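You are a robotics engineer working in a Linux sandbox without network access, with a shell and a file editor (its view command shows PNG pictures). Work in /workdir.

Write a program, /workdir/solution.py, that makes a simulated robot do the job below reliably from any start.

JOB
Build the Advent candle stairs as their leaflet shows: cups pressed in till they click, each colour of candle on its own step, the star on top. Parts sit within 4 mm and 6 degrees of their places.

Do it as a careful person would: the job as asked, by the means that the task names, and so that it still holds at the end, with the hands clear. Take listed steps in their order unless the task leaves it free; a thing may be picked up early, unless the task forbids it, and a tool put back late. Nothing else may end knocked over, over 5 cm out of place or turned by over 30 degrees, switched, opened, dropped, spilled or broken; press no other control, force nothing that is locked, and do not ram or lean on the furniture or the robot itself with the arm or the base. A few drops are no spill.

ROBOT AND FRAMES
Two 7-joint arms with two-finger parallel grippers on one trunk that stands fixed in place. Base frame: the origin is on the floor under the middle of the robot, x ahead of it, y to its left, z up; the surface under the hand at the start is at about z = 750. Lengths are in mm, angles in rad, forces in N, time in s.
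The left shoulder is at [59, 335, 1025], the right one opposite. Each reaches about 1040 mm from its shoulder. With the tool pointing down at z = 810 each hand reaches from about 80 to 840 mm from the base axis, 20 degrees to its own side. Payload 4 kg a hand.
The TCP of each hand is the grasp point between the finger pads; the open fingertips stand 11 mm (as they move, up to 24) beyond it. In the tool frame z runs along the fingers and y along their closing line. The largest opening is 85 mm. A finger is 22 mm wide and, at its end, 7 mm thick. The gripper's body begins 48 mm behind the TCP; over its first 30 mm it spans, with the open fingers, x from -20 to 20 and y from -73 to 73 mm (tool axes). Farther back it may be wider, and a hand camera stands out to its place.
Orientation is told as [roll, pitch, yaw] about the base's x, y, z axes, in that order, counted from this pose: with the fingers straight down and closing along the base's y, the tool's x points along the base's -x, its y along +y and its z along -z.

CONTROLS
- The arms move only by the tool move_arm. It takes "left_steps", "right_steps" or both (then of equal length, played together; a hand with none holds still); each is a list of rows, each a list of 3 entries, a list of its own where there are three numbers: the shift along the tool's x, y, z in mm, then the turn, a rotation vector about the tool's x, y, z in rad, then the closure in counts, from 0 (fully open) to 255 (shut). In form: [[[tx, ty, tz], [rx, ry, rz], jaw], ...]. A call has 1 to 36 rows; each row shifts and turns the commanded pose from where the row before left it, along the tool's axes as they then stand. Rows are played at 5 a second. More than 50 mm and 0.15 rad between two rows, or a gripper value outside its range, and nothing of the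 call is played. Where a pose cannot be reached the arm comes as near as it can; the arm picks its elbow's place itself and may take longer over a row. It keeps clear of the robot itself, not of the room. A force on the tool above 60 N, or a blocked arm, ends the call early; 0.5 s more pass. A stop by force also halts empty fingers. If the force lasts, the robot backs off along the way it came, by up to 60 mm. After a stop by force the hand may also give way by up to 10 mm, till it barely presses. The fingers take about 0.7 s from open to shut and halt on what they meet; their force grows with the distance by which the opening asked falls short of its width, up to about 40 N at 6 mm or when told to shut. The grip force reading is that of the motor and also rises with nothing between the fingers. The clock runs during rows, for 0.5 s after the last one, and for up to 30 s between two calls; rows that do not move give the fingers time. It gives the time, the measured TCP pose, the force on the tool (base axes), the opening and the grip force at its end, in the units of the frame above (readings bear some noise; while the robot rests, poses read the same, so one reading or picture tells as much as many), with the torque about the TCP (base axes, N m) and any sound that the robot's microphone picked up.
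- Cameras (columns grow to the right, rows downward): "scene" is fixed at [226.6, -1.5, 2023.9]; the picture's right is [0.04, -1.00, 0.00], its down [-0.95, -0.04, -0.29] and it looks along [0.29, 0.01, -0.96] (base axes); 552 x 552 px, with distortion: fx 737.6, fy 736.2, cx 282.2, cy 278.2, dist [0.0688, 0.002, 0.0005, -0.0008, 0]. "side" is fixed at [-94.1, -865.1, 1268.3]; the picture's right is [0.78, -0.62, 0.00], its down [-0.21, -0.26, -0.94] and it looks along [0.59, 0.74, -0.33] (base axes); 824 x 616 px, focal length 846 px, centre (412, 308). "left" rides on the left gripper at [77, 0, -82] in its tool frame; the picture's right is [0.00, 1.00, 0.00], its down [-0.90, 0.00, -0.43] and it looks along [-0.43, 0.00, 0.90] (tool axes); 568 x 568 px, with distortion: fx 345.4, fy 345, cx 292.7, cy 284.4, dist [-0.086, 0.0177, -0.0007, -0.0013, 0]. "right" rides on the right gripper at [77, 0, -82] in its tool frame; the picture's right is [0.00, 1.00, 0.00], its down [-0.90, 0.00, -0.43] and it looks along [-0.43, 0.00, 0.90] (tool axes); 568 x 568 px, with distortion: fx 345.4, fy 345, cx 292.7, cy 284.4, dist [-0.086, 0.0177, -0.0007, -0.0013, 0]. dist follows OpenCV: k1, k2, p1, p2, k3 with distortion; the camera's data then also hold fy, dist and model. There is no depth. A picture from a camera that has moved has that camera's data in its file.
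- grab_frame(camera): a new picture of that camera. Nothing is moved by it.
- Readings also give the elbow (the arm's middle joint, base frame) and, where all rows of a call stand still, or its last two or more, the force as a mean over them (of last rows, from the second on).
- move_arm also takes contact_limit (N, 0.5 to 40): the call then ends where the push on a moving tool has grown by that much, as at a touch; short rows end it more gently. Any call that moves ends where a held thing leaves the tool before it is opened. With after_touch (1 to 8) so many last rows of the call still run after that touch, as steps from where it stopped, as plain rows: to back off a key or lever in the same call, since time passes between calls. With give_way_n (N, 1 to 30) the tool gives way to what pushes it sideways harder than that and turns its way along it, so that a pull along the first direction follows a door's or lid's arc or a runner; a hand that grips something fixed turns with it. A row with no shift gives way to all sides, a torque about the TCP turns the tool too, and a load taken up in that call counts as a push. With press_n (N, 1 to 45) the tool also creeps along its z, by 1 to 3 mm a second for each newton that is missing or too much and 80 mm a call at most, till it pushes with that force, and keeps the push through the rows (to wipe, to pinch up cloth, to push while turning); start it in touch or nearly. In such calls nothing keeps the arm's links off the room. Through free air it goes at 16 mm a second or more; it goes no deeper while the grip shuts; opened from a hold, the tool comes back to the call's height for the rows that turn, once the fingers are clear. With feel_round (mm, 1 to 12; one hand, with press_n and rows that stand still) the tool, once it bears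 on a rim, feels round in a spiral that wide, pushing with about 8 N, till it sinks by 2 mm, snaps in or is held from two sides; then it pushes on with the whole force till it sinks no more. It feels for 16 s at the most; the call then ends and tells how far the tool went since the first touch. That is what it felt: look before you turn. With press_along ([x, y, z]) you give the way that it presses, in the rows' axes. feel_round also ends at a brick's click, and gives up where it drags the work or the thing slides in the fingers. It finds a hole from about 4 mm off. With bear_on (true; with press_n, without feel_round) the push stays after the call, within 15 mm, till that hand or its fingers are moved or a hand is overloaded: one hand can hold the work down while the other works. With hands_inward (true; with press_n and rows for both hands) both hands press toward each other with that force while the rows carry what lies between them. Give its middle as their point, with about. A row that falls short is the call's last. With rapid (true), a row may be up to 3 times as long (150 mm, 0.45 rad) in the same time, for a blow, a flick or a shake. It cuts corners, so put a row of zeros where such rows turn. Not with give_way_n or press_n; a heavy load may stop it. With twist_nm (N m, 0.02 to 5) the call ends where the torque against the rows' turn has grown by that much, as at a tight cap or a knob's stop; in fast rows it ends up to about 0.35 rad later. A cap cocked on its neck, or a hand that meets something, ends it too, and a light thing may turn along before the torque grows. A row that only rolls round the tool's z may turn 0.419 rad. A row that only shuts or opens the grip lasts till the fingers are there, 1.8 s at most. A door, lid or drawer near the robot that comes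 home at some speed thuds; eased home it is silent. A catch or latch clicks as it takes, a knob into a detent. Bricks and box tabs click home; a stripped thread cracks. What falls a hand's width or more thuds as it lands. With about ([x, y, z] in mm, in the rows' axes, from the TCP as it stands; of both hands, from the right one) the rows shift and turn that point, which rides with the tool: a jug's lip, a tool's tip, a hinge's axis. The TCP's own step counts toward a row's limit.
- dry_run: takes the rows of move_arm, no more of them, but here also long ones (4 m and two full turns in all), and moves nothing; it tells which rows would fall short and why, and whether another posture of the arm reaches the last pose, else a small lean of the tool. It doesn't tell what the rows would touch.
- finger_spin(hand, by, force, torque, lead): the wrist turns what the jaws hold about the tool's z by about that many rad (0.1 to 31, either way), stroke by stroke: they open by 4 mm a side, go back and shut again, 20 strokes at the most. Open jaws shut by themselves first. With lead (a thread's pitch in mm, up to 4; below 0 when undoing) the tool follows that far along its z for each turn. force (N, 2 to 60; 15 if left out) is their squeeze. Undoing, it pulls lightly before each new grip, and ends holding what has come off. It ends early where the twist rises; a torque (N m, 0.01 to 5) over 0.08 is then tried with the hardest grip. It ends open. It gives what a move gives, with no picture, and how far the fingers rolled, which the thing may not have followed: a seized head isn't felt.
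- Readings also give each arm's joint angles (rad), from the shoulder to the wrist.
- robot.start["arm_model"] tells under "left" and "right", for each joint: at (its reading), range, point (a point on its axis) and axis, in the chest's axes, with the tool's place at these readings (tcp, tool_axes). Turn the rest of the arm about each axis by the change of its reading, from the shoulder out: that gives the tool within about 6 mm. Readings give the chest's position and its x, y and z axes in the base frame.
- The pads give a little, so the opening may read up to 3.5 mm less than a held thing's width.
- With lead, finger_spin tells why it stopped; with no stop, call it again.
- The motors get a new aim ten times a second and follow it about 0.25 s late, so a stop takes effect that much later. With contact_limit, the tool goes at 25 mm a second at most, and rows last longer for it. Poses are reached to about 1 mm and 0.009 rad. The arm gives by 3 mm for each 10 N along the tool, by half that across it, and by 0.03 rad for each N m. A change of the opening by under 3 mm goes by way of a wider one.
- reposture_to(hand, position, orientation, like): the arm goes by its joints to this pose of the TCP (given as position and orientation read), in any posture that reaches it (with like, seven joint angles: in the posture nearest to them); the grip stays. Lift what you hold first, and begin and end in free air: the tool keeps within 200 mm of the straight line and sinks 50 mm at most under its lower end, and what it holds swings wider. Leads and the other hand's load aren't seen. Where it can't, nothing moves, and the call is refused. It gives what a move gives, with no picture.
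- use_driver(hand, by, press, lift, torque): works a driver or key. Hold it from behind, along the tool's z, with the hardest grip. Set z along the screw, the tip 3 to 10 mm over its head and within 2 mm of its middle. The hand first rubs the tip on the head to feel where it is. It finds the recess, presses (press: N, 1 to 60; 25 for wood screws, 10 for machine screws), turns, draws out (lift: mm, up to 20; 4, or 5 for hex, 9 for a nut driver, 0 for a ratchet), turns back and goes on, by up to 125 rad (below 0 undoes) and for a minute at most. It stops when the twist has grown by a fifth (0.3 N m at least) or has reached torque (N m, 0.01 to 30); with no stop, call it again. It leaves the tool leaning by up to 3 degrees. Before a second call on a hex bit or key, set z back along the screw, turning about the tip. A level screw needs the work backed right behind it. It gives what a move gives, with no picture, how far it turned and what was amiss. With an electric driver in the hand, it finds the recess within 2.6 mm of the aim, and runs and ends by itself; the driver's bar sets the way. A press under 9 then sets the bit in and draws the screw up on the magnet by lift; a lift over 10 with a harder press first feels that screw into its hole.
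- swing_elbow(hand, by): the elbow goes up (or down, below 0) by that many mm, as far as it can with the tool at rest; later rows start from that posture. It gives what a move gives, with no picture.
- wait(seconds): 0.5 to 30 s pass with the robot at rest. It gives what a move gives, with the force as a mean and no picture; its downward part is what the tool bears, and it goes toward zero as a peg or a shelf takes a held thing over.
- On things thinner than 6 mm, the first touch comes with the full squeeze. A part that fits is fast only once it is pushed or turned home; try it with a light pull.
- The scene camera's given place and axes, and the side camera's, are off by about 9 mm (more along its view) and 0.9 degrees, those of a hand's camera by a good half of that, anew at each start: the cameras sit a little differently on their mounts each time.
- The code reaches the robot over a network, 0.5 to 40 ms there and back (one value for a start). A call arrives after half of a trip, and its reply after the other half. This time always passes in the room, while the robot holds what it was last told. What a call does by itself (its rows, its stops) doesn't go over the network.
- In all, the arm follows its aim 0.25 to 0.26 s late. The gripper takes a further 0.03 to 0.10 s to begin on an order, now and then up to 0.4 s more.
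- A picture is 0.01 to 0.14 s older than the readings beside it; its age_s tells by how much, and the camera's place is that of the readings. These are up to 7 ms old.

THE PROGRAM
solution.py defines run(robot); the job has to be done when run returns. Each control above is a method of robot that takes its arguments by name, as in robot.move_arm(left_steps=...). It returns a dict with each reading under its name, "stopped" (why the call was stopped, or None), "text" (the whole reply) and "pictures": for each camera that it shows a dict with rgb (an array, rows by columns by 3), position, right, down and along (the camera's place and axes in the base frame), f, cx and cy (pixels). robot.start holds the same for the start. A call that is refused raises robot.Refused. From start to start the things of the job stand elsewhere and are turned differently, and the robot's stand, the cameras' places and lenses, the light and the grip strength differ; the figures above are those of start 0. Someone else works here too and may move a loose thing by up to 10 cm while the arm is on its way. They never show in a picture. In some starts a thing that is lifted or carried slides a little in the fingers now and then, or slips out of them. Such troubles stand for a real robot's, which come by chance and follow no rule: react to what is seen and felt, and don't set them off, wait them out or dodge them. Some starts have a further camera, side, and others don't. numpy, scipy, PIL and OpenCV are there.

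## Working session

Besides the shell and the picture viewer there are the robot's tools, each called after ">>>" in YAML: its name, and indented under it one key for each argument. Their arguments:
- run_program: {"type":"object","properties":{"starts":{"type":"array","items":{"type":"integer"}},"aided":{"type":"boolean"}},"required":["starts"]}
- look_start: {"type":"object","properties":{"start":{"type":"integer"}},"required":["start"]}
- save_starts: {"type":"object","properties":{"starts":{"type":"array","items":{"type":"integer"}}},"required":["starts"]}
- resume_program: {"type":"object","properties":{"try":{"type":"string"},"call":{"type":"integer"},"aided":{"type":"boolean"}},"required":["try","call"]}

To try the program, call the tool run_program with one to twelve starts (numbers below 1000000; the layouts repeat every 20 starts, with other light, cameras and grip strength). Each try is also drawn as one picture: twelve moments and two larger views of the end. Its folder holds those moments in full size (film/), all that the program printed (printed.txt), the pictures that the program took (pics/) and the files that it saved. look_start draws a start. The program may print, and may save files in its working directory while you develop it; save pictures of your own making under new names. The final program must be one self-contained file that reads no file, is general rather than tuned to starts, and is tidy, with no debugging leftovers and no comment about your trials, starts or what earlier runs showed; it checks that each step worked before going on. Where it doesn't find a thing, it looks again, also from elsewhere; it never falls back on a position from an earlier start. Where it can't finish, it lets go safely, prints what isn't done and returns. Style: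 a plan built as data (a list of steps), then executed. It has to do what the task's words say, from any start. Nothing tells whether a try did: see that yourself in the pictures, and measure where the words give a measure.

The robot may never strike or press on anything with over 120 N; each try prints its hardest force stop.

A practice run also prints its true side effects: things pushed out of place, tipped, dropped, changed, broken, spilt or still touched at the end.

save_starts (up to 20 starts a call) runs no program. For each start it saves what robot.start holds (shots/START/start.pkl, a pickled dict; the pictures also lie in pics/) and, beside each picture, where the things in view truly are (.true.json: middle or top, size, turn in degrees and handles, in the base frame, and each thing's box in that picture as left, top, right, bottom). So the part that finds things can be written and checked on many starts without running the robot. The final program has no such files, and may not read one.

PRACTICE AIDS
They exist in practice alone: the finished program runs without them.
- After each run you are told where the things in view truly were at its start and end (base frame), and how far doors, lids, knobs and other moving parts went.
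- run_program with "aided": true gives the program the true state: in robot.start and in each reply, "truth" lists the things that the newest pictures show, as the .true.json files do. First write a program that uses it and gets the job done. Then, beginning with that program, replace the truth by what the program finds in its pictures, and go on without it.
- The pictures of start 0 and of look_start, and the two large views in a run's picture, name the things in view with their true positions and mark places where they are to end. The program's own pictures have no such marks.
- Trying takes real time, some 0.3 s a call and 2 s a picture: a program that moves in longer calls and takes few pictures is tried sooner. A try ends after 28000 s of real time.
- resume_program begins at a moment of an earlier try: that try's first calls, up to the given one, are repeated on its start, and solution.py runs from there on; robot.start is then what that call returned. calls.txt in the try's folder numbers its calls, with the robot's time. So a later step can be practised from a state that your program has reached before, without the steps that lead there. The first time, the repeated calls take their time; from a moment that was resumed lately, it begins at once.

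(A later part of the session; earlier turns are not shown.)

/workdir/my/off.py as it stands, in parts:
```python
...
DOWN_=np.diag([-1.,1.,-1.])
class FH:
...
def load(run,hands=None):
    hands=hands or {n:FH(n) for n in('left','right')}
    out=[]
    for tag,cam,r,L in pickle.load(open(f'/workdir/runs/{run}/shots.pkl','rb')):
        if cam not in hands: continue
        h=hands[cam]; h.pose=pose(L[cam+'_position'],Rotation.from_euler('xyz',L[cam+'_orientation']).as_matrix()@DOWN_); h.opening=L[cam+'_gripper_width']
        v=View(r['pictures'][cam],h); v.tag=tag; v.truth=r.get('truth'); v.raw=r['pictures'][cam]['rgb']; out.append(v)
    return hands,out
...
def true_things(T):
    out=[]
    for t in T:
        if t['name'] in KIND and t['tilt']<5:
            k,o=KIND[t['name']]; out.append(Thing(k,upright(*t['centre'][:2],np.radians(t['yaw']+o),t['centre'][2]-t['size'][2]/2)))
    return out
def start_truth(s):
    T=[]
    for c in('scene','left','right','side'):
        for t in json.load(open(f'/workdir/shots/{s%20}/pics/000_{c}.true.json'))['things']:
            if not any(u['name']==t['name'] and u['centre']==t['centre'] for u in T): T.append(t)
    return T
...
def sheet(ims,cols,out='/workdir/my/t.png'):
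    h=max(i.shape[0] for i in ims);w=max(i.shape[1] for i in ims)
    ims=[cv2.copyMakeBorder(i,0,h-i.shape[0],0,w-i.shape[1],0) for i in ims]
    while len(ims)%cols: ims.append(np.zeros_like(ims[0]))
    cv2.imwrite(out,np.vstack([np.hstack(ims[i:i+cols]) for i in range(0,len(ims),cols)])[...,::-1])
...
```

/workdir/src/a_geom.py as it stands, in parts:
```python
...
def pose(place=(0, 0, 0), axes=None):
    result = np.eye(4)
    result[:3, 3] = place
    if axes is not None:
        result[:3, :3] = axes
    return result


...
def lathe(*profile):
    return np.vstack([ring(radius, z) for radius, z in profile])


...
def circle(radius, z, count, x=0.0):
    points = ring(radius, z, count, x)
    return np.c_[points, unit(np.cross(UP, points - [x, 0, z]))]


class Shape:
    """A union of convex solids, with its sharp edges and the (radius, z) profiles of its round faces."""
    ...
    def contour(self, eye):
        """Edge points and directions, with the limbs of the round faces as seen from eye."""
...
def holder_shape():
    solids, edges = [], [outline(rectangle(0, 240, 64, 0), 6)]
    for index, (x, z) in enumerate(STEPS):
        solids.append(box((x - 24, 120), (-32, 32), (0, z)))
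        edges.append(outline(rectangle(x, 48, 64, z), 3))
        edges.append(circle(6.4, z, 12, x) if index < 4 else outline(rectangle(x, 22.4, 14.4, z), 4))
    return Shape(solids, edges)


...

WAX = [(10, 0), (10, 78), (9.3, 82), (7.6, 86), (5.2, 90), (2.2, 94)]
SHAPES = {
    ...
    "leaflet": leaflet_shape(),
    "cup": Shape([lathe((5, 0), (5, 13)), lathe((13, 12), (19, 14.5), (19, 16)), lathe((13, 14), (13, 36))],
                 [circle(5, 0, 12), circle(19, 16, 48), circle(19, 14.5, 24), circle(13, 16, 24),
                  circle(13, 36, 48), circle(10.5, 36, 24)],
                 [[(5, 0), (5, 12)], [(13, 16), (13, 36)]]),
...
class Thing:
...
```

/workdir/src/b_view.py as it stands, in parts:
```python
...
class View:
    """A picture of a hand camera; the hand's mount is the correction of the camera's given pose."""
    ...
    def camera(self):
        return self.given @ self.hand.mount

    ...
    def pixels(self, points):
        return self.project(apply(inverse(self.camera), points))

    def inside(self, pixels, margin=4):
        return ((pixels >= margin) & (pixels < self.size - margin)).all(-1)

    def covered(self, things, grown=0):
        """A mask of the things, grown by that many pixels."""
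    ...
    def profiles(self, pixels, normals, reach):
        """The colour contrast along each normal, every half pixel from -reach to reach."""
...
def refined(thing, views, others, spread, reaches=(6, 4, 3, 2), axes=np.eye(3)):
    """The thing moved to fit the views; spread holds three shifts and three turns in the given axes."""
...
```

View /workdir/my/t.png

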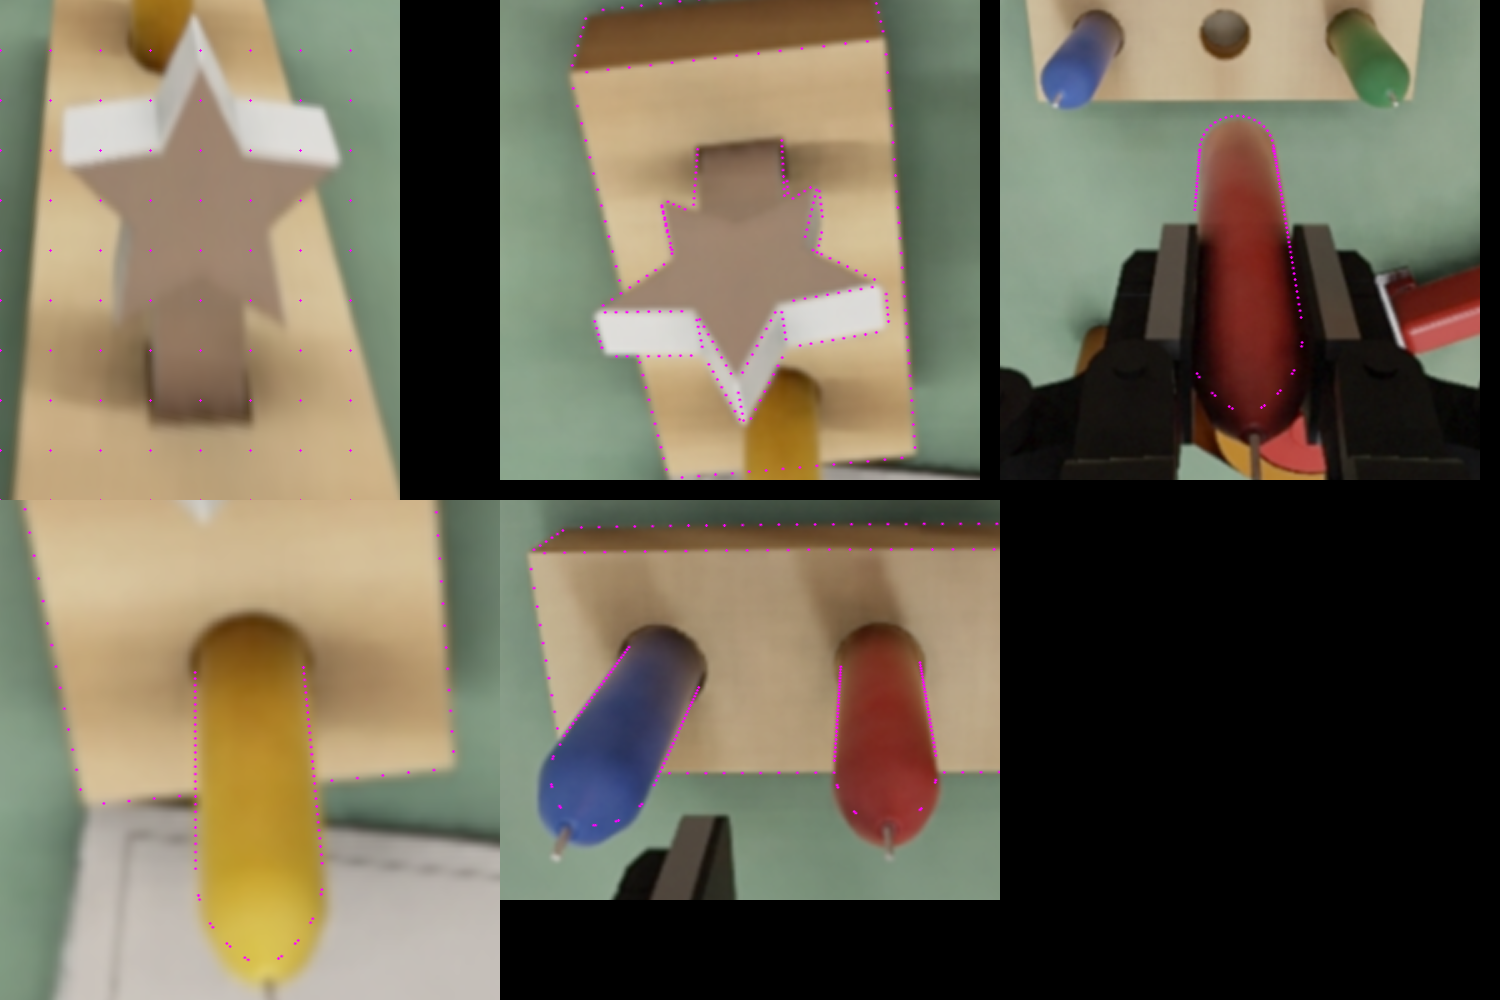

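```bash
cd /workdir; cat > my/t.py <<'E'
exec(open('my/off.py').read())
cal=pickle.load(open('my/cal.pkl','rb'))
cups=[];cands=[];holds=[];cbs=[]
for s in (1,2,3,4,6):
    hands,V=load(f'004_start{s}')
    for n in hands: hands[n].mount=cal[s][0][n]
    big=[Thing(k,p) for k,p in cal[s][1]]
    W=[v for v in V if v.tag in('cal',)]
    T=true_things(start_truth(s))
    pre=[v for v in V if v.tag=='pre candle cup']
    for t in T:
        if t.kind=='cup':
            vs=W+[v for v in pre if np.linalg.norm(v.tool[:2,3]-t.pose[:2,3])<10]
            t2=refined(t,vs,big,[2,2,0,0,0,0],(4,3,2)); cups.append((t2,vs,big))
        if t.kind=='candle':
            vs=W+[v for v in V if v.tag=='pre advent candle' and np.linalg.norm(v.tool[:2,3]-t.pose[:2,3])<10]
            cands.append((t,vs,big))
    holds.append(([b for b in big if b.kind=='holder'][0],W,[])); cbs.append(([b for b in big if b.kind=='cup block'][0],W,[]))
def scan(items,mk,A,B):
    M=np.zeros((len(A),len(B)))
    for i,a in enumerate(A):
        for j,b in enumerate(B):
            tot=0;n=0
            for t,vs,o in items:
                sh=mk(t.shape,a,b)
                for v in vs:
                    if np.linalg.norm(v.camera[:3,3]-t.middle)>290: continue
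                    p,px,nr=v.contour(Thing(t.kind,t.pose,shape=sh),o)
                    if len(p): c=v.profiles(px,nr,0)[:,0]; tot+=np.minimum(c,4).sum(); n+=len(p)
            M[i,j]=tot/max(n,1)
    print('     ',np.array(B)); [print(f'{a:5.1f}',M[i]) for i,a in enumerate(A)]
import copy
def circ(sh,r,z,x=0):
    s=copy.copy(sh); s.edges=circle(r,z,32,x); s.flanks=np.zeros((0,3)); s.planes=[np.unique(ConvexHull(lathe((12.5,17),(12.5,33))).equations.round(5),axis=0)] if sh is SHAPES['cup'] else sh.planes; return s
cups=cups[:12]
scan(cups,circ,[18.5,19,19.5],[12,13,14,15,16,17])
scan(cups,circ,[10,10.5,11,11.5,12,12.5,13,13.5],[35,36,37])
scan(cups,circ,[13.0],[13,14,15,16,17])
scan(holds,lambda s,r,z:circ(s,r,z,0),[5,5.5,6,6.4,6.8,7.2],[48])
scan(cbs,lambda s,r,x:circ(s,r,22,x),[6,6.5,7],[75,76.5,78])
def cand(sh,z0,p):
    zs=np.linspace(z0,100,7); prof=[(10-8*((z-z0)/(100-z0))**p,z) for z in zs]
    return Shape([lathe((9,0),(9,70))],[],[prof])
scan(cands[:8],cand,[80,83,86,89],[1.3,1.6,2,2.5])
E
python3 my/t.py
```

```text
      [12 13 14 15 16 17]
 18.5 [2.83 3.03 3.21 3.37 3.46 3.42]
 19.0 [3.03 3.33 3.6  3.79 3.86 3.85]
 19.5 [2.99 3.26 3.51 3.69 3.79 3.78]
      [35 36 37]
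 10.0 [2.46 2.46 2.32]
 10.5 [2.88 2.78 2.76]
 11.0 [3.13 3.15 3.15]
 11.5 [3.02 3.33 3.34]
 12.0 [2.79 2.67 2.75]
 12.5 [2.6  2.2  2.09]
 13.0 [2.43 2.65 2.72]
 13.5 [2.46 2.79 2.8 ]
      [13 14 15 16 17]
 13.0 [2.1  2.31 2.56 2.8  2.94]
      [48]
  5.0 [2.06]
  5.5 [2.65]
  6.0 [3.3]
  6.4 [3.67]
  6.8 [3.82]
  7.2 [3.62]
      [75.  76.5 78. ]
  6.0 [1.57 2.93 3.65]
  6.5 [1.45 3.11 4.  ]
  7.0 [1.38 2.89 4.  ]
      [1.3 1.6 2.  2.5]
 80.0 [0.93 1.56 2.36 2.89]
 83.0 [1.32 2.02 2.77 2.82]
 86.0 [2.14 2.69 2.56 2.05]
 89.0 [2.25 1.73 1.34 1.11]
```

```bash
cd /workdir; python3 - <<'E'
import re
p='src/a_geom.py'; s=open(p).read()
s=s.replace("WAX = [(10, 0), (10, 78), (9.3, 82), (7.6, 86), (5.2, 90), (2.2, 94)]","WAX = [(10, 0), (10, 84), (9.5, 88), (8, 92), (5.5, 96), (2, 100)]")
s=s.replace("circle(6.4, z, 12, x)","circle(6.7, z, 12, x)")
s=s.replace("""circle(19, 16, 48), circle(19, 14.5, 24), circle(13, 16, 24),
                  circle(13, 36, 48), circle(10.5, 36, 24)]""","""circle(19, 16.2, 48), circle(19, 14.7, 24), circle(13, 16.5, 24),
                  circle(13, 36, 48), circle(11.4, 36, 32)]""")
s=s.replace("lathe((13, 12), (19, 14.5), (19, 16))","lathe((13, 12), (19, 14.7), (19, 16.2))")
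open(p,'w').write(s)
E
cat > my/t.py <<'E'
exec(open('my/off.py').read())
import collections
D=collections.defaultdict(list)
ims=[]
for s in range(20):
    st=pickle.load(open(f'shots/{s}/start.pkl','rb'))
    T=true_things(start_truth(s)); 
    for n in('left','right'):
        h=FH(n); h.pose=pose(st[n+'_position'],Rotation.from_euler('xyz',st[n+'_orientation']).as_matrix()@DOWN_); h.opening=85
        v=View(st['pictures'][n],h)
        L=np.log(v.rgb+4); F=np.stack([L[...,0]-L[...,1],L[...,2]-L[...,1],L[...,1]],-1)
        g=v.covered([v.gripper],12)
        X,Y=np.meshgrid(np.arange(300,600,5),np.arange(-300,300,5)); px=v.pixels(np.stack([X,Y,0*X+750],-1)).reshape(-1,2); px=px[v.inside(px)].astype(int)
        px=px[~(g|v.covered(T,9))[px[:,1],px[:,0]]]
        f=F[px[:,1],px[:,0]]; m=np.median(f,0); D['tablemed'].append(m[None]); F=F-m
        D['table'].append(f-m)
        ci=0
        for t in T:
            name=t.kind
            if t.kind=='candle': name=['red','yellow','green','blue'][ci]; ci+=1
            mk=cv2.erode(v.covered([t]).astype(np.uint8),np.ones((11,11)))>0
            mk&=~g
            if t.kind.endswith('block'): mk&=~v.covered([u for u in T if u.kind in('candle','star')],6)
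            if mk.sum(): D[name].append(F[mk][::max(1,mk.sum()//200)])
import matplotlib
E
sed -i '/import matplotlib/d' my/t.py; cat >> my/t.py <<'E'
im=np.zeros((640,900,3),np.uint8)
col={'table':(0,120,0),'holder':(150,90,40),'cup block':(230,190,140),'candle block':(230,190,140),'star block':(230,190,140),'cup':(255,0,255),'red':(255,0,0),'yellow':(255,255,0),'green':(0,255,120),'blue':(60,60,255),'star':(255,255,255)}
for k,vs in D.items():
    a=np.vstack(vs); print(k.ljust(13),*[np.percentile(a[:,i],[2,15,50,85,98]) for i in range(3)])
    if k in col:
        for p in a[np.random.permutation(len(a))[:2500]]: cv2.circle(im,(int(300+p[0]*250),int(220-p[1]*160)),0,col[k],-1)
for x in np.arange(-1,2.5,.5):
    for y in np.arange(-2.5,1.5,.5): cv2.circle(im,(int(300+x*250),int(220-y*160)),2,(0,255,255),1)
sheet([im],1)
E
python3 my/t.py
```

```text
tablemed      [-0.33 -0.26 -0.23 -0.2  -0.17] [-0.27 -0.24 -0.21 -0.17 -0.14] [4.63 4.71 4.83 4.9  4.99]
table         [-0.04 -0.02  0.    0.02  0.47] [-0.21 -0.03  0.    0.02  0.04] [-0.67 -0.19  0.    0.12  0.21]
holder        [0.47 0.53 0.61 0.78 0.93] [-0.84 -0.65 -0.38 -0.23 -0.12] [-1.88 -1.18 -0.41 -0.11  0.04]
red           [0.39 0.92 1.39 1.59 1.75] [-0.44 -0.3  -0.07  0.12  0.17] [-1.89 -1.55 -1.14 -0.72  0.27]
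green         [-0.64 -0.52 -0.29  0.27  0.46] [-0.72 -0.59 -0.45 -0.33 -0.06] [-1.09 -0.8  -0.45 -0.15  0.21]
blue          [-0.21 -0.13  0.04  0.38  0.5 ] [-0.08  0.25  0.82  0.96  1.01] [-1.5  -1.2  -0.84 -0.46  0.18]
cup           [0.22 0.29 0.49 0.84 1.17] [-1.85 -1.52 -0.94 -0.39  0.01] [-2.2  -1.39 -0.43  0.47  0.66]
candle block  [0.29 0.34 0.38 0.56 0.7 ] [-0.61 -0.46 -0.08 -0.02  0.01] [-1.02 -0.6   0.23  0.37  0.45]
cup block     [0.32 0.4  0.44 0.49 0.63] [-0.5  -0.23 -0.15 -0.08 -0.01] [-1.08 -0.06  0.14  0.25  0.34]
yellow        [0.33 0.41 0.51 0.62 0.71] [-1.43 -1.33 -1.13 -0.8  -0.18] [-0.92 -0.36 -0.02  0.26  0.38]
star          [0.19 0.21 0.25 0.43 0.54] [-0.17 -0.02  0.15  0.19  0.21] [-0.62 -0.15  0.26  0.51  0.61]
star block    [0.29 0.35 0.4  0.53 0.6 ] [-0.52 -0.44 -0.13 -0.04 -0.  ] [-0.98 -0.7   0.2   0.36  0.44]
```

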